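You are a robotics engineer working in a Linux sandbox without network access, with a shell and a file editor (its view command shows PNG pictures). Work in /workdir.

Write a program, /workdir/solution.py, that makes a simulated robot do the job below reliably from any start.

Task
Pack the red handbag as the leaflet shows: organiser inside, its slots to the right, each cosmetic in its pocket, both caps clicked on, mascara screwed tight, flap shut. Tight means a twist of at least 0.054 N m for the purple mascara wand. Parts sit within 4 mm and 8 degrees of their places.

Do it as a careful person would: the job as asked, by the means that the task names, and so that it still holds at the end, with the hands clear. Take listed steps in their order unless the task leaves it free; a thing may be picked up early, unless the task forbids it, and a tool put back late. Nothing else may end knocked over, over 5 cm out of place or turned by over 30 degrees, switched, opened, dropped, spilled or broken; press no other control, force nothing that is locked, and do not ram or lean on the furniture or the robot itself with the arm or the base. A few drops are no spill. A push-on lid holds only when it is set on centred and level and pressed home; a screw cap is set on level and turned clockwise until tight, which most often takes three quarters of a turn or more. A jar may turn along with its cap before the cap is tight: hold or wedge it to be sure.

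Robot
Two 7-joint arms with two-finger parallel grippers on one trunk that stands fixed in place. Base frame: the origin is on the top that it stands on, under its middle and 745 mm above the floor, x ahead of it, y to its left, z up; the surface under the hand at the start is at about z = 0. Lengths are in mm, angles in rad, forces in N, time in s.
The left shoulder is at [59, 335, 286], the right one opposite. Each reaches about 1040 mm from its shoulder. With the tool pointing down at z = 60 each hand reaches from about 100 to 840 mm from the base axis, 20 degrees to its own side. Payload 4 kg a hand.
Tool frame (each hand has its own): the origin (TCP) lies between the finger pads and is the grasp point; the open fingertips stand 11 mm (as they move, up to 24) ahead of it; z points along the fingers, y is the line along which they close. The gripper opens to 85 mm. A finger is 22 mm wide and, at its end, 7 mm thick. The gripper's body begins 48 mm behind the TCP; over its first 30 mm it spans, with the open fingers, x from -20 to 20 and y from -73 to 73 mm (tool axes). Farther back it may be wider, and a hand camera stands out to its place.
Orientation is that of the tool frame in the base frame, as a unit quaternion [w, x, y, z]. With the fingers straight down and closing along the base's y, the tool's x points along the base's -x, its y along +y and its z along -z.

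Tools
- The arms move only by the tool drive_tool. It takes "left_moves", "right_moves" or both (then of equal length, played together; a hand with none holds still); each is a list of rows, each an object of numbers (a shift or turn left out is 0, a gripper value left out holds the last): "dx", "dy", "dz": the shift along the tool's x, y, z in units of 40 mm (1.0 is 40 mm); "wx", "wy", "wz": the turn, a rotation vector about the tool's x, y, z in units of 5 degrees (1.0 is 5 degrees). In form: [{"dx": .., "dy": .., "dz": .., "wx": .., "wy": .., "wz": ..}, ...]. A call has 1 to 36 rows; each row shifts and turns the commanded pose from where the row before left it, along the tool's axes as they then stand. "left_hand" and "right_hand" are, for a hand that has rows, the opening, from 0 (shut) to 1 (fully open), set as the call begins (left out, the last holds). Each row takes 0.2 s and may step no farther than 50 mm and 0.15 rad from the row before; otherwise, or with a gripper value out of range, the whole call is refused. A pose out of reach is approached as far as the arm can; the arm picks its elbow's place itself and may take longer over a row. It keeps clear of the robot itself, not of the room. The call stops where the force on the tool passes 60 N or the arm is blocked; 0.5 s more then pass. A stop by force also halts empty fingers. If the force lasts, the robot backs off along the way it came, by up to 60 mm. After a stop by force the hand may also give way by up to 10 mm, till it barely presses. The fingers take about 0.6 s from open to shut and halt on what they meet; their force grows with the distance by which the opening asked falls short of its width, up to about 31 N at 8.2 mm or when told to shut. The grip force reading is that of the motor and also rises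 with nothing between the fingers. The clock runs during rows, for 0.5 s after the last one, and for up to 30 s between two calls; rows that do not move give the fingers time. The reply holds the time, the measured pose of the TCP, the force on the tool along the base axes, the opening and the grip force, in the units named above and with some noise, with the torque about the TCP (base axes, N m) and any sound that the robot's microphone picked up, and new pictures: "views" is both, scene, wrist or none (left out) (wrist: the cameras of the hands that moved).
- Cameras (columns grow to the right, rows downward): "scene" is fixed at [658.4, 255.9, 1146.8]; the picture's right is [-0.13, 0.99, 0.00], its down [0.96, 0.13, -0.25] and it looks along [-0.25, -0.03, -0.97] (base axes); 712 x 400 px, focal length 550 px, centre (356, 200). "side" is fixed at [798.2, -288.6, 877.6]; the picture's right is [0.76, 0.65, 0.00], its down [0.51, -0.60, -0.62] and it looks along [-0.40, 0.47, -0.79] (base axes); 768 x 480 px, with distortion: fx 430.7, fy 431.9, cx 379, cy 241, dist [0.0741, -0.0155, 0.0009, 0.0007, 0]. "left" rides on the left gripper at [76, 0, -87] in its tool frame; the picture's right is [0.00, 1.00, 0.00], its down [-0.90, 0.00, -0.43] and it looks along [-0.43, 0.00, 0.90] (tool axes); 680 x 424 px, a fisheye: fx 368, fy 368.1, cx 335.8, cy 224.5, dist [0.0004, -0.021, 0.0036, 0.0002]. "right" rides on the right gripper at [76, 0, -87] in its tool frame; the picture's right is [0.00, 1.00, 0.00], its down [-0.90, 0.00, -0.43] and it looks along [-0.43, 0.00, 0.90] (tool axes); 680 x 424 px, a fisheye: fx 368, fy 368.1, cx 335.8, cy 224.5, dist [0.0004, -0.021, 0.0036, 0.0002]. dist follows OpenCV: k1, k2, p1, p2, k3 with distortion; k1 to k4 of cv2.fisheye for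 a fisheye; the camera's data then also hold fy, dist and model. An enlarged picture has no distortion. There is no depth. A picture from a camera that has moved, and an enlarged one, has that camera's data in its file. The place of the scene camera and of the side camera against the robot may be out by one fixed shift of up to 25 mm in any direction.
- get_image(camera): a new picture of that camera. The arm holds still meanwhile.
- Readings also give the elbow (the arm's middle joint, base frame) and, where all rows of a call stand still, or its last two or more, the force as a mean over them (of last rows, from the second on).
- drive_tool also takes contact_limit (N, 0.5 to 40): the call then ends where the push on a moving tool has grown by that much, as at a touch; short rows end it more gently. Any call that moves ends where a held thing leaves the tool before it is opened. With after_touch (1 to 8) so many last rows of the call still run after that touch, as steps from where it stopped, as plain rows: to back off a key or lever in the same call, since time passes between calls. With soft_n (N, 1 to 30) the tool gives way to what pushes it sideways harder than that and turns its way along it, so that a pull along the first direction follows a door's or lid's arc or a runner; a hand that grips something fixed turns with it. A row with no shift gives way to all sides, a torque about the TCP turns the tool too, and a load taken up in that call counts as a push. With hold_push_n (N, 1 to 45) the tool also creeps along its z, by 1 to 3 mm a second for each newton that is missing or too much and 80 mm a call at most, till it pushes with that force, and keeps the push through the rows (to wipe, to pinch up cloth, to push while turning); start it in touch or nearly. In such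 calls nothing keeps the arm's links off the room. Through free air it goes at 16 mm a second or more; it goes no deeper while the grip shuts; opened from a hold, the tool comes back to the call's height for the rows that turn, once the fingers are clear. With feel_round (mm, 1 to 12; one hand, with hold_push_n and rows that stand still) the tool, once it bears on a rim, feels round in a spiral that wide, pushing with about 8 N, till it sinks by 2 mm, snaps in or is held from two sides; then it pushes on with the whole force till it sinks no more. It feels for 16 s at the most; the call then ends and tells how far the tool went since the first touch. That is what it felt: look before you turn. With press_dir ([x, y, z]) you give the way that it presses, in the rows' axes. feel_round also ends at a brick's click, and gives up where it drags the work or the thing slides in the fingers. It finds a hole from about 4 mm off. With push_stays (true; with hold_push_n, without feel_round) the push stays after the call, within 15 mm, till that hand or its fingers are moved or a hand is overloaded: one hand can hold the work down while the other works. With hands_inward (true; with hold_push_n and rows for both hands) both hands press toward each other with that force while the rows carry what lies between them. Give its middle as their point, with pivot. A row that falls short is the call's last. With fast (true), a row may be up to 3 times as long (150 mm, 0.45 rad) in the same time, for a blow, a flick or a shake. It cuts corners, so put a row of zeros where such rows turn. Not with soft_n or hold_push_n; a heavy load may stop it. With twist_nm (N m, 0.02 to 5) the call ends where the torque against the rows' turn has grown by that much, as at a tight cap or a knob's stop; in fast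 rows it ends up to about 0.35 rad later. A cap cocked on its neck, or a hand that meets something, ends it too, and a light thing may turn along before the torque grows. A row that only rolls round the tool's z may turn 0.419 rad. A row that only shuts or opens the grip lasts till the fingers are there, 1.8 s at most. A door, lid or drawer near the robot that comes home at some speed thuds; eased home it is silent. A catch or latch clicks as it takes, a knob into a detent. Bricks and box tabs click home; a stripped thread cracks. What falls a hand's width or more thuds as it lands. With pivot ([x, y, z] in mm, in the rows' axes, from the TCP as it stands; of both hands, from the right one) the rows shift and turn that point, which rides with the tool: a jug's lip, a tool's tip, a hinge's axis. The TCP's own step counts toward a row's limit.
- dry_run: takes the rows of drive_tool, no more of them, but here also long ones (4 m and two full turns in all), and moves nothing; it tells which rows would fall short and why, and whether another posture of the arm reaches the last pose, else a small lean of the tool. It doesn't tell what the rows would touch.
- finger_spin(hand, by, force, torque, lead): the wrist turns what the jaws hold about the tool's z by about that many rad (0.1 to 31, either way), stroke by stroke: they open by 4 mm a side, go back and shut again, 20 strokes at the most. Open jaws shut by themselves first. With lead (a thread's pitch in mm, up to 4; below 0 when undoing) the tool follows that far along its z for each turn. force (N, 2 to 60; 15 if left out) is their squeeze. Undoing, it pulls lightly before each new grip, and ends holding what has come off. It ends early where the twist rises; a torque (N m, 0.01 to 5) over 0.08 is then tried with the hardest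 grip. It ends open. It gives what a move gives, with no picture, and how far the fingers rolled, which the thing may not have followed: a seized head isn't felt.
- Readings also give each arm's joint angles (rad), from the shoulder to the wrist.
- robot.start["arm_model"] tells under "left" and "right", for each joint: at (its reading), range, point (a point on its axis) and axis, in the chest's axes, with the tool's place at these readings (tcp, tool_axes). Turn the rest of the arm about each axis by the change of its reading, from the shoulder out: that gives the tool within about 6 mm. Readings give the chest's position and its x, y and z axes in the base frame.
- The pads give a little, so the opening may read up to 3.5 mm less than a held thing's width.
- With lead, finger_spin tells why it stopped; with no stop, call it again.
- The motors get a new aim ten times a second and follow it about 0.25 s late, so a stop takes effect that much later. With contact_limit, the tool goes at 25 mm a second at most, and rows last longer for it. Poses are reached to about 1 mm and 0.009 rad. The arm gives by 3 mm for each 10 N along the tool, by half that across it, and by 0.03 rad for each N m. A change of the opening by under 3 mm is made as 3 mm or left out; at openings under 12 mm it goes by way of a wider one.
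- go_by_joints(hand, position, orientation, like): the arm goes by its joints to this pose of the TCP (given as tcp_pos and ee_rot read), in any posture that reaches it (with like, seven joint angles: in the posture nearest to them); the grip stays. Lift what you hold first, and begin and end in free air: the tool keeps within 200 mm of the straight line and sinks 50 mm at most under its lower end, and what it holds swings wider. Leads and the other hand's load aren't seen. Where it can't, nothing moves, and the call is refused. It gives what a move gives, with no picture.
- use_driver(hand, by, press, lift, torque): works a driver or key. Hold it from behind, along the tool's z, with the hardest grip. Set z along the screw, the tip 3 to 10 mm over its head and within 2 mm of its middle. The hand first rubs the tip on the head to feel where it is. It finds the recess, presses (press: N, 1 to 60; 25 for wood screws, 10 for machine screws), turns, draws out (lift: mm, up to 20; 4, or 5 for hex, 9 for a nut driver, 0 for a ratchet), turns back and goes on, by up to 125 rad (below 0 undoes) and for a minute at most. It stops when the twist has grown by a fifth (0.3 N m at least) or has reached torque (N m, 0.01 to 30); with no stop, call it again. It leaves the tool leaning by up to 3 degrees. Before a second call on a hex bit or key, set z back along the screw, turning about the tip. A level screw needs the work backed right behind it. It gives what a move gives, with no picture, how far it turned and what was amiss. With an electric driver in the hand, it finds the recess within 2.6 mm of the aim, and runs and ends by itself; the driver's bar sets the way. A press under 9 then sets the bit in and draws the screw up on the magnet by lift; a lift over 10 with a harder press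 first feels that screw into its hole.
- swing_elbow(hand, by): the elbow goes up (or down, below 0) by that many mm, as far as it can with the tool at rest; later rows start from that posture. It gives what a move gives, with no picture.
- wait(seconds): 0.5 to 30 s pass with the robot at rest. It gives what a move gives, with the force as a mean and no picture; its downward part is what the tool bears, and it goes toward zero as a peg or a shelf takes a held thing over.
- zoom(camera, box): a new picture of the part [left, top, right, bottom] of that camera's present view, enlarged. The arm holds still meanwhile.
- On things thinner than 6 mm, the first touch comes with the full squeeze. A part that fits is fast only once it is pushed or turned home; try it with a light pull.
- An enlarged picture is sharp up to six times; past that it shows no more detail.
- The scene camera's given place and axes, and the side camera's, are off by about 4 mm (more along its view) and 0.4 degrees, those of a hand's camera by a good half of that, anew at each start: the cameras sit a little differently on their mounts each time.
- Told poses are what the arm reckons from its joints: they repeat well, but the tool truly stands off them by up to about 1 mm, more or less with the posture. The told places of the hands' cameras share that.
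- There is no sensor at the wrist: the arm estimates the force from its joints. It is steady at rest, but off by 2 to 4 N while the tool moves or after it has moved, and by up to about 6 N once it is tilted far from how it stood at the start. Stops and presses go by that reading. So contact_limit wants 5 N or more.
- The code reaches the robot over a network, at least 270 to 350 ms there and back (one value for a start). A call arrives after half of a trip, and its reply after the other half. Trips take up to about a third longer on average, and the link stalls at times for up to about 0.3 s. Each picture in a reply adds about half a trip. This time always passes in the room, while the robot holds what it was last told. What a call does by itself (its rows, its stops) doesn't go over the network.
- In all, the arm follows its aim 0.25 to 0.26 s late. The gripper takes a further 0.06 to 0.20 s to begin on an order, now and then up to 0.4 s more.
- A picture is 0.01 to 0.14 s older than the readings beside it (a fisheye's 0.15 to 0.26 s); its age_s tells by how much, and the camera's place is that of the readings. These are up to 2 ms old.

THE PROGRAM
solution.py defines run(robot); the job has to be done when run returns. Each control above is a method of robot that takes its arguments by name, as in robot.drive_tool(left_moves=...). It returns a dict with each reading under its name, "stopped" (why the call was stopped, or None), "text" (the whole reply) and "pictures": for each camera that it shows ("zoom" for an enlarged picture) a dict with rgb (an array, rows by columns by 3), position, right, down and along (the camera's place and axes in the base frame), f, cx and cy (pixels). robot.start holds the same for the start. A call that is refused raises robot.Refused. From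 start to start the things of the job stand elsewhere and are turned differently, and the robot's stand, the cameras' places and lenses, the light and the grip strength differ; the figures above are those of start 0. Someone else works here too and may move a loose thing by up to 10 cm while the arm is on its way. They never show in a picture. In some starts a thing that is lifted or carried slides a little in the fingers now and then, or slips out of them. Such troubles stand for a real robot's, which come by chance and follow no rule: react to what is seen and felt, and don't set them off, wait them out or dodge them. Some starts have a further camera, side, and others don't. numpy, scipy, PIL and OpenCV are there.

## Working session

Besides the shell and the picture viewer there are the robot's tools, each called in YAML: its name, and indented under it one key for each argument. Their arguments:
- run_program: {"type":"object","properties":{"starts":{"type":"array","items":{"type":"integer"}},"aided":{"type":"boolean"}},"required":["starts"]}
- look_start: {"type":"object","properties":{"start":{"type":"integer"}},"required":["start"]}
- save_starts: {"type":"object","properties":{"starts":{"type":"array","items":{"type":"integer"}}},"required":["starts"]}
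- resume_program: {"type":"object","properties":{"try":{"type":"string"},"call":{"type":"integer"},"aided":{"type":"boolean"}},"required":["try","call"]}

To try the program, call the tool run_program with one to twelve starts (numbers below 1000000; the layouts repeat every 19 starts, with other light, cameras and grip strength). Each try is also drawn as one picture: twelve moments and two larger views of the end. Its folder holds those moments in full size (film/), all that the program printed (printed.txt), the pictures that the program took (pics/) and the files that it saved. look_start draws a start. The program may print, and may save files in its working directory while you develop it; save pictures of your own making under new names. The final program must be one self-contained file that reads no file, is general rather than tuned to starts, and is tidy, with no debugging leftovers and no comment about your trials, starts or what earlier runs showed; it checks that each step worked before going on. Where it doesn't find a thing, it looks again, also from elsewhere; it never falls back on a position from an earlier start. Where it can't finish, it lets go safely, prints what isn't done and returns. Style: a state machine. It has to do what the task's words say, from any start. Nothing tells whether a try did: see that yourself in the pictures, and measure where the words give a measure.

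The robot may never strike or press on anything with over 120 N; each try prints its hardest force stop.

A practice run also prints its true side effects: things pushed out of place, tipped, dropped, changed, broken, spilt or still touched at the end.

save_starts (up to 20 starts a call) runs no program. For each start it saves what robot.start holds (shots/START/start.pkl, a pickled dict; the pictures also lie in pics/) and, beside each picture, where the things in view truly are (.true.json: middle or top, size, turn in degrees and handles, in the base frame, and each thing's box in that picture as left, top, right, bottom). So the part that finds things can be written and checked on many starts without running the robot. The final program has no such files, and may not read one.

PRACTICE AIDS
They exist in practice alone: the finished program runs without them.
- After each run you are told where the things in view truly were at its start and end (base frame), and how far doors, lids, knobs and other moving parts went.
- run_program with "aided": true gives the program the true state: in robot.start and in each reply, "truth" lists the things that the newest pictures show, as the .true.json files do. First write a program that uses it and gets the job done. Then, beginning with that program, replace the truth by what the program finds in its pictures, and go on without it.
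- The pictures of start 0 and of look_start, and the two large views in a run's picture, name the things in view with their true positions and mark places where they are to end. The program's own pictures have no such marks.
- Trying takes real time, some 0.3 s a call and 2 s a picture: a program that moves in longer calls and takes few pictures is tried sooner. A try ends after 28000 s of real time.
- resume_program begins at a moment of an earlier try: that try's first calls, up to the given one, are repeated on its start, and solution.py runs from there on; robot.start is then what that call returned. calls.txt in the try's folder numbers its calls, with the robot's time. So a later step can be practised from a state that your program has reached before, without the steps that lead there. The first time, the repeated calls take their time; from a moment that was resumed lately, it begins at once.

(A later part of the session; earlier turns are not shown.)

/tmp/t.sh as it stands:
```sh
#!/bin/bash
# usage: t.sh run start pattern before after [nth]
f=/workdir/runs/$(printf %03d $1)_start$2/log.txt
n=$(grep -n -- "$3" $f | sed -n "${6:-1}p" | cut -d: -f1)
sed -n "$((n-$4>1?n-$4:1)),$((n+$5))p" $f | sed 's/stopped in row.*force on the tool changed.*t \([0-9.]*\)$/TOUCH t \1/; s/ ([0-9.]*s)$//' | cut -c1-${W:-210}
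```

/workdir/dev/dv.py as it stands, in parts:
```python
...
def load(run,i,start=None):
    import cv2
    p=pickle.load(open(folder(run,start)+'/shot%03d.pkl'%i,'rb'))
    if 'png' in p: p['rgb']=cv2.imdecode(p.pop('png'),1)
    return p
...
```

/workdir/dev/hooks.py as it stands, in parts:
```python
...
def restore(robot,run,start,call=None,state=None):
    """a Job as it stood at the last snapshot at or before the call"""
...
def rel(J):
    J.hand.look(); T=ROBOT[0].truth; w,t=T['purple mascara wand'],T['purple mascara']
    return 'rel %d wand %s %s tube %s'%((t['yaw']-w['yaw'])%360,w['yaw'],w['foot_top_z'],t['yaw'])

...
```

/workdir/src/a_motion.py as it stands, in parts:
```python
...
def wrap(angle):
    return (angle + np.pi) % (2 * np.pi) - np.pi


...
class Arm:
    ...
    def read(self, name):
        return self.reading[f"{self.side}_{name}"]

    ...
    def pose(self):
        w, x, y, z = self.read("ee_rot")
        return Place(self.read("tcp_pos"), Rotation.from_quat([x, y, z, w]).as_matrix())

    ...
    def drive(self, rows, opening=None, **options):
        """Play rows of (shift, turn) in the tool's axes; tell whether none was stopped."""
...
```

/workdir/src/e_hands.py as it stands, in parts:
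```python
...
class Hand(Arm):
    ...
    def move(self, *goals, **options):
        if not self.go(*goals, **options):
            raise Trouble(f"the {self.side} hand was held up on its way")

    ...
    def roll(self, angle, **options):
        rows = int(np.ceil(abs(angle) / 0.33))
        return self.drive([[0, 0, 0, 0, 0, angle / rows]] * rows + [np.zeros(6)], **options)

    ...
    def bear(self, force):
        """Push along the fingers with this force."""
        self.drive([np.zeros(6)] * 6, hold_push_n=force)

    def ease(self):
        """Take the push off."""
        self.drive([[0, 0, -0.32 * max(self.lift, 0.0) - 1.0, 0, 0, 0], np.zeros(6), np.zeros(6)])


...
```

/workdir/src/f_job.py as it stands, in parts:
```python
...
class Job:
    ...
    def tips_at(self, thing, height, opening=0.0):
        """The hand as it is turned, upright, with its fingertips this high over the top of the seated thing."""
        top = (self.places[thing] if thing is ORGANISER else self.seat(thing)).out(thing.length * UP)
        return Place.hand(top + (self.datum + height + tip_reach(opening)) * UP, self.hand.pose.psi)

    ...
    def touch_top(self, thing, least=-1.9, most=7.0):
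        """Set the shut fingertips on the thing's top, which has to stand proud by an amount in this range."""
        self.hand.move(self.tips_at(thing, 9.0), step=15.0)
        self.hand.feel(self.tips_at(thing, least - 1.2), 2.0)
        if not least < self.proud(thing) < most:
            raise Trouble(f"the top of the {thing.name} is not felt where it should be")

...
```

```bash
cd /workdir; /tmp/t.sh 41 48 TROUBLE 9 3; echo ------; /tmp/t.sh 41 48 TROUBLE 6 40 2 | grep -v "drive" ; echo -----;  /tmp/t.sh 41 72 TROUBLE 9 1; echo ----; /tmp/t.sh 41 73 TROUBLE 9 12
```

```text
 #301 drive l 15 {'hold_push_n': 32.0} [392.8, 140.9, 152.5] F [-2.3, 1.6, 30.9] op 0.0 E [163, 200, 673]   t 651.8
 #302 drive l 3  [390.9, 143.4, 152.9] F [-0.5, 0.9, 9.3] op 0.0 E [162, 202, 674]   t 653.2
 #303 drive l 2  [388.1, 144.5, 162.6] F [-1.7, 0.8, 0.3] op 0.0 E [157, 205, 676]   t 654.6
== CHECK mascara wand call 303 t 654.6
 #304 drive l 2  [388.1, 144.2, 189.9] F [0.7, 0.7, -0.1] op 0.0 E [144, 219, 683]   t 655.9
 #305 drive l 3 {'left_hand': 1.0} [389.8, 143.9, 215.1] F [0.1, 0.9, -0.2] op 85.0 E [135, 227, 687]   t 657.5
 #306 shot 39 left 
    refit organiser [437.7 186.4  78. ] -44.9 share 0.79 moved [ 2.3 -1.9  0. ] TRUE [439.0, 185.0, 78.0] 45.0 t0 ov047
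    borne_out organiser 0.38
!! TROUBLE the organiser is no longer where it was
== RECOVER mascara wand call 306 t 657.5
 #307 drive l 16 {'left_hand': 1.0} [442.3, 242.5, 373.2] F [-0.6, 1.7, 0.6] op 85.0 E [68, 333, 707]   t 662.3
 #308 shot 40 left 
------
    refit blusher compact [615.8 435.2  40. ] -48.0 share 0.84 moved [-2.9 -0.9  0. ] TRUE [618.0, 435.0, 40.0] 44.0 t0 ov054
    borne_out blusher compact 0.69
!! TROUBLE the blusher compact slipped out of the fingers
== RECOVER blusher compact call 406 t 902.6
== FIND blusher compact call 407 t 904.5
 #409 shot 46 left 
    search blusher compact -> blusher compact [458.7 289.3  52. ] 8.9 0.78 TRUE [618.0, 435.0, 40.0] 44.0 t0
    search blusher compact -> None 0.00 TRUE [618.0, 435.0, 40.0] 44.0 t0
== GRASP blusher compact call 409 t 907.1
    plan none
!! TROUBLE no hand can get at the blusher compact
== RECOVER blusher compact call 409 t 907.1
== FIND blusher compact call 409 t 907.1
 #411 shot 47 left 
    search blusher compact -> blusher compact [619.9 436.9  40. ] -45.7 0.84 TRUE [618.0, 435.0, 40.0] 44.0 t0
    search blusher compact -> None 0.00 TRUE [618.0, 435.0, 40.0] 44.0 t0
== GRASP blusher compact call 411 t 910.8
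    plan blusher compact left cost 0.98 direct True tcp [616. 433.  78.] psi -136 axis [ 0.  0. -1.] open 58 out 1 landing None
 #414 shot 48 left 
    refit blusher compact [616.5 435.   40. ] -48.2 share 0.84 moved [-3.4 -1.9  0. ] TRUE [618.0, 435.0, 40.0] 44.0 t0 ov055
    borne_out blusher compact 0.68
== INSERT blusher compact call 418 t 925.4
 #422 shot 49 left 
    hold blusher compact shift [ 0.8 -0.   0.1] turn [-0.  -0.1 -0. ] share 0.60 agree 0.28  true-old(tool) [-0.4 -0.7 -0.1] tilt 1 ov056
    refit organiser [436.6 189.6  78. ] -45.9 share 0.81 moved [-0.4 -1.4  0. ] TRUE [438.0, 189.0, 78.0] 44.0 t0 ov057
    borne_out organiser 0.61
    NEAR flap 11
 #424 shot 50 left 
    hold blusher compact shift [-0.  -0.4  0. ] turn [ 0.1 -0.1 -0.1] share 0.68 agree 0.15  true-old(tool) [-1.8 -1.5  0.6] tilt 1 ov058
    refit organiser [436.5 189.3  78. ] -46.0 share 0.80 moved [-0.2 -0.3  0. ] TRUE [438.0, 189.0, 78.0] 44.0 t0 ov059
-----
 #141 drive l 25 {'left_hand': 0.44} [417.5, 119.4, 186.4] F [-0.2, -0.7, -0.2] op 37.6 E [200, 257, 676]   t 279.2
 #142 drive l 3  [417.3, 119.2, 125.6] F [-1.5, -1.1, -0.2] op 37.6 E [232, 239, 659]   t 280.6
 #143 shot 28 left 
    refit perfume cap [416.6 118.7  35. ] 2.0 share 0.90 moved [-0.5 -0.3  0. ] TRUE [416.0, 120.0, 35.0] 92.0 t0 ov032
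    borne_out perfume cap 0.94
 #144 drive l 4  [416.1, 118.4, 85.9] F [1.0, 0.2, 0.2] op 37.6 E [254, 223, 643]   t 282.7
 #145 drive l 9 {'contact_limit': 6.0} [416.8, 118.5, 55.4] F [-0.1, 1.1, -0.1] op 37.6 E [274, 214, 629]   t 285.4
 #146 drive l 1 {'left_hand': 0.0} [416.9, 118.5, 55.6] F [-0.1, 1.1, -0.1] op 0.0 E [274, 215, 629]   t 286.8
 #147 drive l 1 {'left_hand': 0.39} [416.9, 118.5, 55.5] F [-0.1, 1.1, -0.1] op 32.7 E [274, 214, 629]   t 288.0
!! TROUBLE the perfume cap is not between the fingers
== RECOVER perfume cap call 147 t 288.0
----
 #125 drive l 25 {'left_hand': 0.44} [443.7, 100.3, 187.5] F [0.3, 0.6, -1.6] op 37.2 E [197, 203, 663]   t 239.0
 #126 drive l 3  [444.2, 100.5, 124.9] F [1.0, 0.7, -0.2] op 37.2 E [226, 185, 644]   t 240.4
 #127 shot 28 left 
    refit perfume cap [445.5  99.8  35. ] -1.5 share 0.79 moved [ 1.8 -1.2  0. ] TRUE [445.0, 99.0, 35.0] 89.0 t0 ov031
    borne_out perfume cap 0.93
 #128 drive l 3  [445.1, 100.2, 86.3] F [2.3, -0.5, -1.3] op 37.2 E [243, 169, 629]   t 242.3
 #129 drive l 9 {'contact_limit': 6.0} [445.5, 99.3, 55.4] F [1.3, 0.9, 0.1] op 37.2 E [263, 161, 614]   t 245.0
 #130 drive l 1 {'left_hand': 0.0} [445.6, 99.3, 55.5] F [1.3, 0.4, -1.1] op 0.0 E [263, 161, 614]   t 246.4
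 #131 drive l 1 {'left_hand': 0.39} [445.6, 99.3, 55.5] F [1.2, 0.3, -1.1] op 32.9 E [263, 161, 614]   t 247.8
!! TROUBLE the perfume cap is not between the fingers
== RECOVER perfume cap call 131 t 247.8
 #132 drive l 8  [444.9, 100.2, 173.3] F [0.2, 0.2, -0.9] op 32.9 E [203, 199, 659]   t 250.2
== FIND perfume cap call 132 t 250.2
 #133 drive l 2  [445.5, 99.7, 187.4] F [0.8, -0.1, 0.0] op 32.9 E [199, 203, 662]   t 251.6
 #134 drive l 5 {'left_hand': 1.0} [447.9, 146.0, 334.3] F [2.6, -0.4, 0.7] op 85.2 E [147, 291, 696]   t 253.4
 #135 shot 29 left 
    search perfume cap -> perfume cap [392.7  67.7  35. ] 0.0 0.85 TRUE [395.0, 69.0, 35.0] 110.0 t0
 #136 drive l 7 {'left_hand': 1.0} [495.5, 213.7, 179.6] F [-0.6, 0.8, 0.4] op 85.2 E [267, 310, 651]   t 256.5
 #137 drive l 2  [496.7, 214.2, 160.8] F [1.0, -0.5, 1.7] op 85.2 E [280, 313, 644]   t 257.7
 #138 shot 30 left 
 #139 drive l 2  [496.7, 214.4, 180.4] F [-1.1, -0.1, -1.8] op 85.2 E [268, 313, 652]   t 259.6
 #140 drive l 9 {'left_hand': 1.0} [320.3, 8.5, 186.3] F [2.0, 0.9, -1.4] op 85.2 E [133, 187, 675]   t 262.3
```

```bash
cd /workdir; W=170 /tmp/t.sh 41 48 "== SCREW" 0 75 | sed 's/ E \[.*\]  / /' ; echo; W=200 /tmp/t.sh 41 48 TROUBLE 12 0 2
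```

```text
== SCREW mascara wand call 220 t 436.0
 #221 drive l 2  [389.3, 145.6, 189.6] F [0.1, 0.7, 0.6] op 20.6  t 437.3
 #222 drive l 3  [435.3, 188.2, 187.8] F [-0.2, 2.1, -0.1] op 20.6  t 438.8
 #223 drive l 2  [435.1, 188.1, 174.8] F [-0.2, 1.1, 1.6] op 20.6  t 440.2
 #224 drive l 1 {'left_hand': 0.0} [435.1, 188.1, 174.9] F [-0.2, 1.0, 1.6] op 0.0  t 441.7
 #225 drive l 2  [435.5, 188.0, 161.9] F [-0.6, 1.7, 2.1] op 0.0  t 442.9
 #226 drive l 10 {'contact_limit': 6.0} [435.8, 188.0, 148.9] F [0.0, 1.0, 1.6] op 0.0 E [257, 354, 657] TOUCH t 445.6
 #227 drive l 7  [389.6, 143.4, 174.7] F [1.0, 3.3, -0.3] op 0.0  t 447.9
 #228 drive l 1 {'left_hand': 0.28} [389.5, 143.6, 174.6] F [1.1, 3.3, -0.3] op 24.1  t 449.4
 #229 drive l 13  [389.4, 143.3, 174.2] F [0.4, 1.2, 1.1] op 24.1  t 453.4
 #230 drive l 3  [389.0, 144.0, 145.9] F [0.6, 2.3, 0.6] op 24.1  t 454.9
 #231 drive l 2  [389.5, 143.7, 143.7] F [1.7, 1.6, 1.2] op 24.1  t 456.1
 #232 drive l 1 {'left_hand': 0.0} [389.3, 143.5, 143.5] F [1.2, 1.8, 1.0] op 16.1  t 457.6
 #233 drive l 6 {'hold_push_n': 8.0} [389.7, 143.4, 143.2] F [0.2, 1.2, 8.4] op 16.1  t 459.7
 #234 drive l 15 {'hold_push_n': 8.0} [390.9, 143.3, 141.2] F [0.4, 1.7, 7.1] op 16.1  t 467.7
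 #235 drive l 3  [389.8, 143.4, 141.6] F [1.7, 1.6, 3.6] op 16.1  t 469.1
 #236 drive l 1 {'left_hand': 0.28} [389.4, 143.6, 140.9] F [0.6, 1.0, 0.0] op 24.8  t 470.4
 #237 drive l 2  [389.4, 143.6, 146.7] F [-0.9, 1.0, -0.6] op 24.8  t 471.6
 #238 drive l 17  [389.1, 143.4, 146.8] F [-0.1, 0.9, 1.4] op 24.8  t 476.9
 #239 drive l 2  [390.3, 144.0, 146.1] F [-1.1, 1.6, -0.9] op 24.8  t 478.2
 #240 drive l 2  [388.8, 144.1, 143.6] F [0.6, 2.0, 1.1] op 24.8  t 479.4
 #241 drive l 1 {'left_hand': 0.0} [389.0, 144.0, 143.6] F [0.8, 2.0, 1.0] op 16.1  t 480.6
 #242 drive l 6 {'hold_push_n': 8.0} [390.3, 143.6, 142.9] F [0.2, 3.2, 6.9] op 16.1  t 482.7
 #243 drive l 15 {'hold_push_n': 8.0} [390.3, 143.1, 140.7] F [-0.6, 0.7, 7.5] op 15.7  t 490.6
 #244 drive l 3  [389.1, 143.8, 141.2] F [1.3, 1.0, 1.1] op 15.7  t 492.4
 #245 drive l 1 {'left_hand': 0.28} [389.1, 143.8, 141.1] F [0.9, 0.9, 1.1] op 24.8  t 493.6
 #246 drive l 2  [389.2, 143.7, 146.1] F [0.2, 1.6, -0.8] op 24.8  t 494.9
 #247 drive l 16  [389.3, 143.8, 146.4] F [-0.1, 1.6, 0.6] op 24.8  t 499.8
 #248 drive l 2  [389.3, 144.0, 145.6] F [-0.8, 2.1, 1.3] op 24.8  t 501.2
 #249 drive l 2  [389.6, 143.3, 143.8] F [-1.7, 1.3, 0.7] op 24.8  t 502.4
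 #250 drive l 1 {'left_hand': 0.0} [389.5, 143.3, 143.9] F [-1.6, 1.4, 0.8] op 15.7  t 503.8
 #251 drive l 6 {'hold_push_n': 8.0} [390.3, 143.6, 143.5] F [-1.2, 1.0, 7.1] op 15.7  t 505.9
 #252 drive l 15 {'hold_push_n': 8.0} [390.4, 142.9, 141.6] F [-1.4, 1.7, 7.4] op 15.7  t 513.9
 #253 drive l 3  [389.8, 143.6, 142.0] F [-1.5, 1.6, 0.6] op 15.7  t 515.3
 #254 drive l 1 {'left_hand': 0.28} [389.8, 143.6, 142.0] F [-1.4, 1.7, 0.5] op 24.8  t 516.6
 #255 drive l 2  [389.2, 143.8, 146.8] F [0.3, 1.2, -0.3] op 24.8  t 517.9
 #256 drive l 16  [389.9, 143.4, 145.9] F [-1.2, 1.6, 1.0] op 24.8  t 523.0
 #257 drive l 2  [388.8, 143.4, 146.0] F [-0.5, 0.8, 0.4] op 24.8  t 524.3
 #258 drive l 2  [389.2, 144.2, 144.1] F [0.4, 1.8, 0.3] op 24.8  t 525.6
 #259 drive l 1 {'left_hand': 0.0} [389.3, 144.3, 144.2] F [0.3, 1.8, 0.4] op 15.7  t 526.9
 #260 drive l 6 {'hold_push_n': 8.0} [390.1, 143.9, 143.9] F [-0.7, 2.0, 8.0] op 15.7  t 529.0
 #261 drive l 15 {'hold_push_n': 8.0} [390.5, 143.5, 142.0] F [-1.4, 0.9, 6.3] op 15.7  t 536.9
 #262 drive l 3  [389.6, 144.0, 142.3] F [0.0, 0.9, 0.5] op 15.7  t 538.4
 #263 drive l 1 {'left_hand': 0.28} [389.6, 144.0, 142.3] F [-0.3, 1.1, 0.4] op 24.8  t 539.6
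 #264 drive l 2  [389.3, 143.6, 146.3] F [-0.2, 1.7, -0.6] op 24.8  t 540.9
 #265 drive l 15  [389.4, 143.5, 145.9] F [0.1, 1.4, 0.5] op 24.8  t 545.8
 #266 drive l 2  [389.4, 143.3, 145.8] F [0.0, 1.4, 0.9] op 24.8  t 547.1
 #267 drive l 2  [388.7, 144.3, 143.8] F [-1.9, 0.8, 0.9] op 24.8  t 548.4
 #268 drive l 1 {'left_hand': 0.0} [388.8, 144.3, 143.8] F [-1.9, 0.8, 1.0] op 16.1  t 549.9
 #269 drive l 6 {'hold_push_n': 8.0} [390.0, 144.5, 143.3] F [-1.9, 0.8, 8.2] op 16.1  t 552.0
 #270 drive l 15 {'hold_push_n': 8.0} [390.7, 143.2, 142.2] F [1.6, 0.5, 6.5] op 16.1  t 559.9
 #271 drive l 3  [389.8, 144.1, 142.4] F [1.0, 0.6, 2.3] op 16.1  t 561.4
 #272 drive l 1 {'left_hand': 0.28} [389.5, 144.5, 141.8] F [0.6, 1.3, 2.1] op 24.8  t 563.0
 #273 drive l 2  [389.8, 143.6, 146.7] F [0.5, 0.6, -0.7] op 24.8  t 564.3
 #274 drive l 3  [388.6, 143.7, 166.9] F [-0.2, 1.1, 0.3] op 24.8  t 565.9
 #275 drive l 1 {'left_hand': 0.0} [388.7, 144.0, 167.2] F [-0.4, 0.9, 0.9] op 0.0  t 567.3
 #276 drive l 15  [389.3, 143.6, 167.2] F [0.2, 0.9, 0.8] op 0.0  t 572.1
 #277 drive l 2  [388.8, 143.7, 161.4] F [-0.1, 0.4, 0.3] op 0.0  t 573.4
 #278 drive l 7 {'contact_limit': 6.0} [389.8, 144.4, 153.8] F [-1.4, 1.9, 3.0] op 0.0 E [136, -41, 471] TOUCH t 575.6
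 #279 drive l 6 {'hold_push_n': 32.0} [392.4, 143.8, 153.0] F [-2.0, 1.7, 32.7] op 0.0  t 577.6
 #280 drive l 15 {'hold_push_n': 32.0} [392.9, 141.1, 152.1] F [-0.2, 0.2, 30.2] op 0.0  t 585.6
 #281 drive l 3  [390.4, 143.6, 152.7] F [1.1, 0.5, 10.4] op 0.0  t 587.1
 #282 drive l 2  [388.9, 144.3, 163.0] F [0.0, 2.1, -1.7] op 0.0  t 588.4
 #283 drive l 16  [388.9, 143.9, 162.6] F [-0.6, 1.5, 1.1] op 0.0  t 593.5
 #284 drive l 2  [388.8, 144.2, 161.8] F [-0.2, 2.1, 2.0] op 0.0  t 595.5
 #285 drive l 8 {'contact_limit': 6.0} [390.7, 144.0, 153.8] F [-0.9, 1.6, 3.0] op 0.0 E [136, -41, 471] TOUCH t 598.0
 #286 drive l 6 {'hold_push_n': 32.0} [393.0, 144.2, 153.2] F [-2.7, 1.3, 33.2] op 0.0  t 600.1
 #287 drive l 15 {'hold_push_n': 32.0} [394.2, 140.9, 152.1] F [-1.5, 1.1, 30.7] op 0.0  t 608.1
 #288 drive l 3  [391.1, 143.3, 152.8] F [0.1, 1.0, 9.5] op 0.0  t 609.5
 #289 drive l 2  [389.1, 144.2, 163.7] F [-0.2, 1.5, 0.7] op 0.0  t 611.5
 #290 drive l 15  [388.7, 143.8, 163.7] F [-1.0, 0.8, 0.8] op 0.0  t 616.5
 #291 drive l 2  [389.6, 144.3, 161.8] F [-0.2, 1.2, 0.5] op 0.0  t 617.8
 #292 drive l 8 {'contact_limit': 6.0} [389.8, 144.0, 153.8] F [-1.2, 1.3, 2.4] op 0.0 E [133, -38, 477] TOUCH t 620.4
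 #293 drive l 6 {'hold_push_n': 32.0} [392.5, 143.8, 152.9] F [-4.0, 1.5, 32.3] op 0.0  t 622.5
 #294 drive l 15 {'hold_push_n': 32.0} [394.2, 141.0, 152.0] F [-1.3, 0.1, 32.2] op 0.0  t 630.4
 #295 drive l 3  [391.1, 143.3, 152.9] F [-0.2, 1.3, 9.1] op 0.0  t 631.9

== CHOOSE mascara wand call 399 t 887.2
== GRASP blusher compact call 399 t 887.2
    plan blusher compact left cost 0.28 direct True tcp [615. 433.  78.] psi -136 axis [ 0.  0. -1.] open 58 out 1 landing None
 #400 drive l 17 {'left_hand': 0.68} [615.5, 433.3, 183.7] F [-0.6, 1.1, 1.0] op 58.4 E [345, 312, 595]   t 892.6
 #401 drive l 2  [615.6, 431.5, 148.3] F [0.1, -0.2, 0.8] op 58.4 E [356, 304, 583]   t 893.9
 #402 shot 45 left 
    refit blusher compact [615.8 435.2  40. ] -48.0 share 0.84 moved [-2.9 -0.9  0. ] TRUE [618.0, 435.0, 40.0] 44.0 t0 ov054
    borne_out blusher compact 0.69
 #403 drive l 4  [611.4, 432.4, 108.0] F [0.7, 0.8, 1.1] op 58.4 E [365, 317, 575]   t 896.1
 #404 drive l 9 {'contact_limit': 6.0} [612.3, 431.8, 78.1] F [-0.5, 1.7, 1.1] op 58.4 E [374, 331, 566]   t 898.9
 #405 drive l 1 {'left_hand': 0.0} [612.2, 432.0, 79.3] F [-0.1, 1.3, 0.7] op 44.4 E [373, 331, 567]   t 900.8
 #406 drive l 8  [611.7, 431.1, 168.1] F [-0.5, 0.4, -0.3] op 0.0 E [340, 326, 600] stopped in row 5 (left hand): the held thing left the tool; the commanded pose is now the measured one stopped in ro
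!! TROUBLE the blusher compact slipped out of the fingers
```

```bash
cd /workdir; cat > /tmp/s1.py <<'E'
import re,glob,sys
for d in sorted(glob.glob('runs/%s_start*'%sys.argv[1])):
    L=open(d+'/log.txt').read().split('\n'); st=None; out=[]; E=[]
    for l in L:
        m=re.match(r'== (\w+) (.*) call',l)
        if m: st=m[1]; continue
        m=re.match(r' #\d+ (?:drive|swing) \w (\d+) (\{.*\})? \[([-\d.]+), ([-\d.]+), ([-\d.]+)\] F \[.*?, .*?, (.*?)\] op \S+ E (\[.*?\])',l)
        if m and st=='SCREW':
            E.append(m[7])
            if m[2] and '32.0' in m[2]: out.append('%s,%s,%s'%(m[3],m[4],m[5]))
            elif m[2] and 'contact' in m[2]: out.append('T%s'%m[5])
    if E: print(d[5:],E[0],E[-1],*out)
E
python3 /tmp/s1.py 041; python3 /tmp/s1.py 037; grep -n "range" -A0 start0/*.json | head -2; python3 -c "
import pickle; s=pickle.load(open('/workdir/shots/0/start.pkl','rb')); print(s['arm_model']['left']['range'])"
```

```text
041_start35 [127, 300, 700] [138, 280, 696] T152.4 T156.6 360.5,227.3,155.8 359.0,225.1,156.2
041_start48 [216, 338, 677] [160, 205, 675] T148.9 T153.8 392.4,143.8,153.0 392.9,141.1,152.1 T153.8 393.0,144.2,153.2 394.2,140.9,152.1 T153.8 392.5,143.8,152.9 394.2,141.0,152.0 T153.7 392.2,143.7,153.0 392.8,140.9,152.5 T148.8 T153.7 395.3,142.0,153.0 396.9,139.2,152.3 T153.7 394.9,141.6,153.1 397.1,139.2,152.0 T153.7 393.8,142.6,152.8 395.8,139.6,152.3
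041_start56 [144, 336, 698] [141, 280, 696] T151.6 T156.3 365.0,224.7,155.3 363.8,223.0,155.9
041_start70 [130, 295, 699] [142, 281, 696] T151.8 T156.3 363.9,226.6,155.6 365.0,224.2,155.3
041_start71 [141, 315, 698] [152, 286, 694] T151.8 T156.9 380.6,266.5,156.0 381.2,265.4,155.3 T156.7 380.3,265.2,155.9 382.0,263.5,155.1 T156.7 379.8,265.6,155.9 381.6,263.2,155.2 T156.6 380.3,265.0,155.6 382.5,262.6,155.3
041_start72 [94, 319, 705] [104, 294, 703] T151.9 T156.4 321.7,241.3,155.7 323.1,240.0,155.6
041_start73 [126, 309, 701] [137, 280, 697] T151.9 T156.2 357.9,232.4,155.4 358.4,229.1,155.2
041_start74 [123, 306, 701] [133, 284, 698] T151.8 T156.1 353.0,224.2,155.3 353.2,221.5,155.1
037_start34 [91, 311, 705] [104, 293, 703] T155.9 320.5,241.8,155.2 321.4,240.5,155.0
037_start36 [135, 327, 700] [133, 277, 697] T156.1 352.2,220.5,155.3 353.3,217.9,155.4
037_start43 [137, 294, 698] [148, 271, 693] T156.1 376.2,232.8,155.2 374.1,230.8,155.6
037_start45 [133, 338, 700] [136, 284, 697] T156.1 358.3,237.0,155.1 357.7,234.5,155.3
037_start46 [112, 318, 703] [123, 288, 700] T156.2 343.9,246.5,155.4 344.5,244.9,155.4
037_start61 [111, 318, 703] [124, 292, 700] T156.1 347.0,262.7,155.2 348.4,261.4,154.9
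037_start66 [87, 310, 705] [100, 293, 703] T156.3 317.9,243.8,155.6 317.5,241.8,155.3
[[-3.05433, 3.05433], [-2.19911, 2.19911], [-3.05433, 3.05433], [0.03491, 2.53073], [-3.05433, 3.05433], [-2.04204, 2.04204], [-3.05433, 3.05433]]grep: start0/*.json: No such file or directory
```

```bash
cd /workdir; for s in 48 71; do W=170 /tmp/t.sh 41 $s "== SCREW" 0 80 | grep -E "drive l 1[3-9]" | sed 's/ F \[[^]]*\]//'; done; sed -n 1,3p runs/041_start48/calls.txt; grep -n "^2[23][0-9]" runs/041_start48/calls.txt | head -5 | cut -c1-200
```

```text
 #229 drive l 13  [389.4, 143.3, 174.2] op 24.1 E [108, 44, 591]   t 453.4
 #234 drive l 15 {'hold_push_n': 8.0} [390.9, 143.3, 141.2] op 16.1 E [198, 252, 676]   t 467.7
 #238 drive l 17  [389.1, 143.4, 146.8] op 24.8 E [127, -20, 510]   t 476.9
 #243 drive l 15 {'hold_push_n': 8.0} [390.3, 143.1, 140.7] op 15.7 E [182, 219, 673]   t 490.6
 #247 drive l 16  [389.3, 143.8, 146.4] op 24.8 E [141, -48, 452]   t 499.8
 #252 drive l 15 {'hold_push_n': 8.0} [390.4, 142.9, 141.6] op 15.7 E [168, 191, 668]   t 513.9
 #256 drive l 16  [389.9, 143.4, 145.9] op 24.8 E [130, -34, 485]   t 523.0
 #261 drive l 15 {'hold_push_n': 8.0} [390.5, 143.5, 142.0] op 15.7 E [174, 208, 672]   t 536.9
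 #265 drive l 15  [389.4, 143.5, 145.9] op 24.8 E [127, -22, 508]   t 545.8
 #270 drive l 15 {'hold_push_n': 8.0} [390.7, 143.2, 142.2] op 16.1 E [180, 219, 674]   t 559.9
 #276 drive l 15  [389.3, 143.6, 167.2] op 0.0 E [132, -38, 478]   t 572.1
 #280 drive l 15 {'hold_push_n': 32.0} [392.9, 141.1, 152.1] op 0.0 E [165, 204, 673]   t 585.6
 #283 drive l 16  [388.9, 143.9, 162.6] op 0.0 E [133, -40, 473]   t 593.5
 #287 drive l 15 {'hold_push_n': 32.0} [394.2, 140.9, 152.1] op 0.0 E [166, 204, 673]   t 608.1
 #290 drive l 15  [388.7, 143.8, 163.7] op 0.0 E [131, -37, 480]   t 616.5
 #294 drive l 15 {'hold_push_n': 32.0} [394.2, 141.0, 152.0] op 0.0 E [167, 207, 674]   t 630.4
 #297 drive l 15  [388.6, 144.3, 163.4] op 0.0 E [136, -43, 467]   t 638.2
 #200 drive l 13  [377.7, 264.4, 174.3] op 24.1 E [155, 81, 612]   t 350.6
 #205 drive l 15 {'hold_push_n': 8.0} [378.4, 264.9, 144.5] op 15.7 E [173, 296, 690]   t 364.2
 #209 drive l 16  [377.1, 264.4, 149.8] op 23.5 E [171, 71, 599]   t 373.4
 #214 drive l 15 {'hold_push_n': 8.0} [378.4, 264.1, 143.9] op 15.9 E [172, 294, 690]   t 386.8
 #218 drive l 15  [377.9, 264.6, 149.6] op 23.5 E [193, 26, 545]   t 395.9
 #223 drive l 15 {'hold_push_n': 8.0} [378.3, 264.3, 144.4] op 15.9 E [168, 278, 689]   t 409.4
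 #227 drive l 16  [377.3, 264.2, 149.0] op 23.5 E [191, 27, 547]   t 418.3
 #232 drive l 15 {'hold_push_n': 8.0} [378.3, 264.7, 144.7] op 15.9 E [169, 279, 689]   t 431.8
 #236 drive l 15  [377.2, 265.2, 149.1] op 23.5 E [207, 4, 508]   t 440.6
 #241 drive l 15 {'hold_push_n': 8.0} [378.7, 264.5, 145.1] op 15.9 E [167, 265, 688]   t 454.1
 #247 drive l 15  [377.0, 265.2, 169.2] op 0.0 E [201, 7, 516]   t 465.5
 #251 drive l 15 {'hold_push_n': 32.0} [381.2, 265.4, 155.3] op 0.0 E [160, 269, 690]   t 479.0
 #254 drive l 15  [376.2, 265.4, 167.3] op 0.0 E [176, 41, 569]   t 486.6
 #258 drive l 15 {'hold_push_n': 32.0} [382.0, 263.5, 155.1] op 0.0 E [162, 286, 692]   t 499.9
 #261 drive l 15  [376.1, 265.2, 166.7] op 0.0 E [190, 20, 539]   t 507.2
 #265 drive l 15 {'hold_push_n': 32.0} [381.6, 263.2, 155.2] op 0.0 E [161, 277, 691]   t 520.5
 #268 drive l 16  [375.6, 265.5, 166.6] op 0.0 E [183, 31, 555]   t 528.0
1 7.7 s drive_tool
2 14.2 s drive_tool
3 15.4 s swing_elbow
220:220 436.0 s drive_tool
221:221 437.3 s drive_tool
222:222 438.8 s drive_tool
223:223 440.2 s drive_tool
224:224 441.7 s drive_tool
```

```bash
cd /workdir; grep -n "== SCREW\|== CHECK mascara wand" runs/041_start70/log.txt; W=150 /tmp/t.sh 41 70 "== CHECK mascara wand" 6 0
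cat > solution.py <<'E'
exec(open('/workdir/dev/hooks.py').read())
def run(robot):
    J=restore(robot,41,70,CALL); h=J.hand; J.datum=-0.4
    print(rel(J))
    for push,tw in ((0,0.06),(32,0.06),(32,0.09),(32,0.13),(32,0.2),(45,None),(45,None)):
        h.move(J.tips_at(WAND,14.0),step=15.)
        h.roll(h.sign*h.read("joint angles")[6]-1.0)
        if push: J.touch_top(WAND); h.bear(push)
        m0=h.read('moment'); p0=h.pose.psi
        o=dict(hold_push_n=push) if push else {}
        if tw: o['twist_nm']=tw
        h.drive([[0,0,0,0,0,0.1]]*20,**o)
        print(push,tw,'m',m0,h.read('moment'),'turned %.2f'%wrap(p0-h.pose.psi),h.reading['stopped'],'z',h.pose.origin[2])
        h.ease(); h.move(J.tips_at(WAND,14.0),step=15.); print('   ',rel(J))
E
c=$(grep "== CHECK mascara wand" runs/041_start70/log.txt | head -1 | sed 's/.*call \([0-9]*\) .*/\1/'); sed -i "s/CALL/$c/" solution.py; echo $c
```

```text
417:== SCREW mascara wand call 244 t 459.7
480:== CHECK mascara wand call 306 t 608.2
 #301 drive l 2  [361.3, 225.7, 164.9] F [0.8, -0.1, 1.4] op 0.0 E [135, 31, 572]   t 593.0
 #302 drive l 8 {'contact_limit': 6.0} [362.0, 226.2, 156.3] F [0.2, 0.4, 1.4] op 0.0 E [141, 29, 569] TOUCH t 595.6
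 #303 drive l 6 {'hold_push_n': 32.0} [363.9, 226.6, 155.6] F [-3.1, 0.5, 31.4] op 0.0 E [143, 30, 570]   t 597.6
 #304 drive l 15 {'hold_push_n': 32.0} [365.0, 224.2, 155.3] F [-1.6, 1.5, 32.2] op 0.0 E [152, 275, 693]   t 605.5
 #305 drive l 3  [362.9, 225.3, 155.8] F [0.9, -0.7, 5.9] op 0.0 E [151, 277, 693]   t 606.9
 #306 drive l 2  [359.8, 226.4, 167.1] F [0.3, -1.2, -1.9] op 0.0 E [142, 281, 696]   t 608.2
== CHECK mascara wand call 306 t 608.2
306
```

resume_program:
  try: "041_start70"
  call: 306
  aided: true

```text
start 70: the program ran to its end; ended at 707 s after 61 calls; force stops 0; side effects: none; picture: runs/042_start70/film.png
truly, at the start (base frame, mm): red handbag middle [360.0, 290.0, 80.0], turned 90.0 degrees; beige organiser middle [255.0, 32.0, 72.0], turned 90.0 degrees; gold lipstick middle [472.0, -101.0, 36.0], turned 47.0 degrees; purple mascara middle [375.0, 30.0, 41.0], turned 90.0 degrees; teal perfume spray middle [177.0, 55.0, 40.0], turned -115.0 degrees; orange serum bottle middle [420.0, 490.0, 69.0], turned 90.0 degrees; pink highlighter carton middle [310.0, 510.0, 46.0], turned 90.0 degrees; black blusher compact middle [310.0, 590.0, 40.0], turned 90.0 degrees; gold lipstick cap middle [525.0, -61.0, 9.0], turned 6.0 degrees; purple mascara wand middle [455.0, 30.0, 70.0], turned 90.0 degrees; teal perfume cap middle [455.0, 100.0, 35.0], turned 90.0 degrees; steel wand stand middle [455.0, 30.0, 49.0], turned 90.0 degrees; red handbag flap middle [250.0, 290.0, 163.0], turned to 172.0 degrees (shut 0.0, open 172.0); white work board middle [350.0, 290.0, 11.0], turned 90.0 degrees
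truly, at the end (base frame, mm): red handbag middle [361.0, 290.0, 80.0], turned 90.0 degrees; beige organiser middle [366.0, 290.0, 78.0], turned 90.0 degrees; gold lipstick middle [367.0, 194.0, 71.0], turned 79.0 degrees; purple mascara middle [366.0, 225.0, 66.0], turned 98.0 degrees; teal perfume spray middle [365.0, 258.0, 75.0], turned -126.0 degrees; orange serum bottle middle [420.0, 490.0, 69.0], turned 90.0 degrees; pink highlighter carton middle [310.0, 510.0, 46.0], turned 90.0 degrees; black blusher compact middle [310.0, 590.0, 40.0], turned 90.0 degrees; gold lipstick cap middle [367.0, 194.0, 90.0], turned 68.0 degrees; purple mascara wand middle [366.0, 225.0, 91.0], turned 29.0 degrees; teal perfume cap middle [365.0, 258.0, 108.0], turned 91.0 degrees; red handbag flap middle [251.0, 290.0, 163.0], turned to 172.0 degrees (shut 0.0, open 172.0); white work board middle [350.0, 290.0, 11.0], turned 90.0 degrees; steel wand stand middle [454.0, 30.0, 49.0], turned 90.0 degrees
truly, parts that move: red handbag flap turns from 0 (shut) to 172 (open) degrees: 172 at the start, 172 to 172 on the way, 172 at the end
rel 70 wand -82.0 [49.0, 132.0] tube -12.0
0 0.06 m [-0.14, 0.13, 0.29] [0.06, 0.01, 0.27] turned 2.01 None z 169.9
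    rel 70 wand -82.0 [49.0, 132.0] tube -12.0
32 0.06 m [-0.25, 0.12, 0.24] [-0.19, 0.04, 0.13] turned 0.01 stopped in row 2 (left hand): the torque grew by the amount asked; the commanded pose is now the measured one z 156.2
    rel 70 wand -84.0 [49.0, 132.0] tube -14.0
32 0.09 m [-0.08, 0.03, 0.28] [-0.07, 0.2, 0.38] turned 0.03 stopped in row 2 (left hand): the torque grew by the amount asked; the commanded pose is now the measured one z 155.9
    rel 70 wand -88.0 [49.0, 132.0] tube -18.0
32 0.13 m [-0.05, 0.06, 0.29] [-0.01, 0.16, 0.19] turned 0.10 stopped in row 3 (left hand): the torque grew by the amount asked; the commanded pose is now the measured one z 156.1
    rel 69 wand -96.0 [49.0, 132.0] tube -27.0
32 0.2 m [-0.08, 0.09, 0.26] [0.11, -0.06, 0.24] turned 0.09 stopped in row 3 (left hand): the torque grew by the amount asked; the commanded pose is now the measured one z 156.0
    rel 70 wand -103.0 [49.0, 132.0] tube -33.0
45 None m [-0.1, 0.26, 0.19] [-0.02, 0.31, 0.22] turned 1.99 None z 155.2
    rel 70 wand 143.0 [49.0, 132.0] tube -147.0
45 None m [-0.17, 0.05, 0.17] [0.25, -0.05, 0.18] turned 1.99 None z 154.9
    rel 69 wand 29.0 [49.0, 132.0] tube 98.0
```

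```bash
cd /workdir; cat > solution.py <<'E'
exec(open('/workdir/dev/hooks.py').read())
def run(robot):
    S,C,DAT=[(s,c,d) for s,c,d,p in ((71,246,-.4,377),(48,275,-3.3,388.7),(35,None,.2,355)) if abs(robot.start['left_tcp_pos'][0]-p)<4][0]
    J=restore(robot,41,S,C or C35); h=J.hand; J.datum=DAT
    print(rel(J))
    for push,tw in ((8,0.06),(32,0.06),(32,0.1),(32,0.15),(32,0.25),(32,0.4),(32,None)):
        h.move(J.tips_at(WAND,14.0),step=15.)
        h.roll(h.sign*h.read("joint angles")[6]-0.5)
        J.touch_top(WAND); z=h.pose.origin[2]; h.bear(push)
        p0=h.pose.psi
        o=dict(hold_push_n=push)
        if tw: o['twist_nm']=tw
        h.drive([[0,0,0,0,0,0.2]]*10,**o)
        m='%s %s touch %.1f turned %.2f %s z %.1f'%(push,tw,z,wrap(p0-h.pose.psi),bool(h.reading['stopped']),h.pose.origin[2])
        h.ease(); h.move(J.tips_at(WAND,14.0),step=15.); print(m,rel(J))
E
for s in 71 48 35; do awk '/== SCREW/{f=1} f&&/left_hand.: 0.0}.*op 0.0/{n++; if(n==2){print; exit}}' runs/041_start$s/log.txt | cut -c1-120; done
```

```text
 #246 drive l 1 {'left_hand': 0.0} [377.3, 265.3, 169.3] F [-0.4, -0.5, -1.9] op 0.0 E [149, 275, 693]   t 460.7
 #275 drive l 1 {'left_hand': 0.0} [388.7, 144.0, 167.2] F [-0.4, 0.9, 0.9] op 0.0 E [166, 231, 681]   t 567.3
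 #312 drive l 1 {'left_hand': 0.0} [355.3, 227.3, 170.3] F [1.6, 1.4, -2.3] op 0.0 E [138, 286, 697]   t 614.6
```

```bash
cd /workdir; sed -i 's/C or C35/C or 312/' solution.py
```

```text
(no output)
```

resume_program:
  try: "041_start71"
  call: 246
  aided: true

```text
start 71: the program ran to its end; ended at 569 s after 64 calls; force stops 0; side effects: none; picture: runs/043_start71/film.png
truly, at the start (base frame, mm): red handbag middle [376.0, 329.0, 80.0], turned 89.0 degrees; beige organiser middle [267.0, 73.0, 72.0], turned 89.0 degrees; gold lipstick middle [385.0, -1.0, 46.0], turned 89.0 degrees; purple mascara middle [387.0, 69.0, 41.0], turned 89.0 degrees; teal perfume spray middle [492.0, -70.0, 40.0], turned 2.0 degrees; orange serum bottle middle [439.0, 528.0, 69.0], turned 89.0 degrees; pink highlighter carton middle [329.0, 550.0, 46.0], turned 89.0 degrees; black blusher compact middle [330.0, 630.0, 40.0], turned 89.0 degrees; gold lipstick cap middle [465.0, -2.0, 31.0], turned 89.0 degrees; purple mascara wand middle [467.0, 68.0, 70.0], turned 89.0 degrees; teal perfume cap middle [468.0, 138.0, 35.0], turned 89.0 degrees; red handbag flap middle [266.0, 331.0, 163.0], turned to 172.0 degrees (shut 0.0, open 172.0); steel wand stand middle [467.0, 68.0, 49.0], turned 89.0 degrees; white work board middle [366.0, 329.0, 11.0], turned 89.0 degrees
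truly, at the end (base frame, mm): red handbag middle [376.0, 329.0, 80.0], turned 89.0 degrees; beige organiser middle [380.0, 328.0, 78.0], turned 89.0 degrees; gold lipstick middle [379.0, 231.0, 71.0], turned 123.0 degrees; purple mascara middle [380.0, 263.0, 66.0], turned 69.0 degrees; teal perfume spray middle [379.0, 296.0, 75.0], turned 5.0 degrees; orange serum bottle middle [439.0, 528.0, 69.0], turned 89.0 degrees; pink highlighter carton middle [329.0, 550.0, 46.0], turned 89.0 degrees; black blusher compact middle [331.0, 630.0, 40.0], turned 89.0 degrees; gold lipstick cap middle [379.0, 231.0, 90.0], turned 104.0 degrees; purple mascara wand middle [380.0, 263.0, 91.0], turned 56.0 degrees; teal perfume cap middle [379.0, 296.0, 108.0], turned 85.0 degrees; red handbag flap middle [266.0, 331.0, 163.0], turned to 172.0 degrees (shut 0.0, open 172.0); white work board middle [366.0, 329.0, 11.0], turned 89.0 degrees; steel wand stand middle [467.0, 68.0, 49.0], turned 89.0 degrees
truly, parts that move: red handbag flap turns from 0 (shut) to 172 (open) degrees: 172 at the start, 172 to 172 on the way, 172 at the end
rel 355 wand -150.0 [49.0, 132.0] tube -155.0
8 0.06 touch 156.7 turned 2.00 False z 156.1 rel 355 wand 96.0 [49.0, 132.0] tube 91.0
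32 0.06 touch 156.7 turned 0.20 True z 156.4 rel 7 wand 83.0 [49.0, 132.0] tube 90.0
32 0.1 touch 156.7 turned 0.05 True z 156.6 rel 13 wand 77.0 [49.0, 132.0] tube 90.0
32 0.15 touch 156.7 turned 0.59 True z 156.5 rel 14 wand 39.0 [49.0, 132.0] tube 53.0
32 0.25 touch 156.9 turned 1.99 False z 155.8 rel 13 wand -75.0 [49.0, 132.0] tube -62.0
32 0.4 touch 156.7 turned 1.99 False z 155.5 rel 14 wand 170.0 [49.0, 132.0] tube -176.0
32 None touch 156.7 turned 2.00 False z 155.5 rel 13 wand 56.0 [49.0, 132.0] tube 69.0
```

resume_program:
  try: "041_start48"
  call: 275
  aided: true

```text
start 48: the program ran to its end; ended at 674 s after 64 calls; force stops 0; side effects: none; picture: runs/044_start48/film.png
truly, at the start (base frame, mm): red handbag middle [437.0, 191.0, 80.0], turned 44.0 degrees; beige organiser middle [178.0, 87.0, 72.0], turned 44.0 degrees; gold lipstick middle [210.0, -49.0, 46.0], turned 44.0 degrees; purple mascara middle [260.0, -1.0, 41.0], turned 44.0 degrees; teal perfume spray middle [300.0, 313.0, 40.0], turned -170.0 degrees; orange serum bottle middle [622.0, 287.0, 69.0], turned 44.0 degrees; pink highlighter carton middle [560.0, 380.0, 46.0], turned 44.0 degrees; black blusher compact middle [617.0, 435.0, 40.0], turned 44.0 degrees; gold lipstick cap middle [265.0, -107.0, 31.0], turned 44.0 degrees; purple mascara wand middle [316.0, -58.0, 70.0], turned 44.0 degrees; teal perfume cap middle [366.0, -10.0, 35.0], turned 44.0 degrees; red handbag flap middle [360.0, 270.0, 163.0], turned to 172.0 degrees (shut 0.0, open 172.0); white work board middle [430.0, 198.0, 11.0], turned 44.0 degrees; steel wand stand middle [316.0, -58.0, 49.0], turned 44.0 degrees; handbag leaflet middle [289.0, 597.0, 133.0], turned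 50.0 degrees
truly, at the end (base frame, mm): red handbag middle [437.0, 190.0, 80.0], turned 44.0 degrees; beige organiser middle [439.0, 185.0, 78.0], turned 45.0 degrees; gold lipstick middle [372.0, 118.0, 71.0], turned 45.0 degrees; purple mascara middle [395.0, 139.0, 66.0], turned 150.0 degrees; teal perfume spray middle [418.0, 163.0, 75.0], turned -11.0 degrees; orange serum bottle middle [622.0, 287.0, 69.0], turned 44.0 degrees; pink highlighter carton middle [560.0, 380.0, 46.0], turned 44.0 degrees; black blusher compact middle [618.0, 435.0, 40.0], turned 44.0 degrees; gold lipstick cap middle [372.0, 118.0, 90.0], turned 45.0 degrees; purple mascara wand middle [395.0, 139.0, 91.0], turned 150.0 degrees; teal perfume cap middle [418.0, 163.0, 108.0], turned 45.0 degrees; red handbag flap middle [361.0, 269.0, 163.0], turned to 172.0 degrees (shut 0.0, open 172.0); white work board middle [430.0, 198.0, 11.0], turned 44.0 degrees; steel wand stand middle [316.0, -59.0, 49.0], turned 44.0 degrees
truly, parts that move: red handbag flap turns from 0 (shut) to 172 (open) degrees: 172 at the start, 172 to 172 on the way, 172 at the end
rel 341 wand 168.0 [49.0, 132.0] tube 149.0
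8 0.06 touch 153.6 turned 0.04 True z 153.7 rel 340 wand 165.0 [49.0, 132.0] tube 145.0
32 0.06 touch 153.8 turned 0.09 True z 153.4 rel 350 wand 157.0 [49.0, 132.0] tube 147.0
32 0.1 touch 153.7 turned 0.23 True z 153.5 rel 0 wand 143.0 [49.0, 132.0] tube 143.0
32 0.15 touch 153.8 turned 0.28 True z 153.4 rel 0 wand 125.0 [49.0, 132.0] tube 125.0
32 0.25 touch 153.6 turned 2.00 False z 152.7 rel 0 wand 16.0 [49.0, 132.0] tube 16.0
32 0.4 touch 153.7 turned 2.00 False z 152.8 rel 0 wand -96.0 [49.0, 132.0] tube -96.0
32 None touch 153.5 turned 1.99 False z 152.3 rel 0 wand 150.0 [49.0, 132.0] tube 150.0
```

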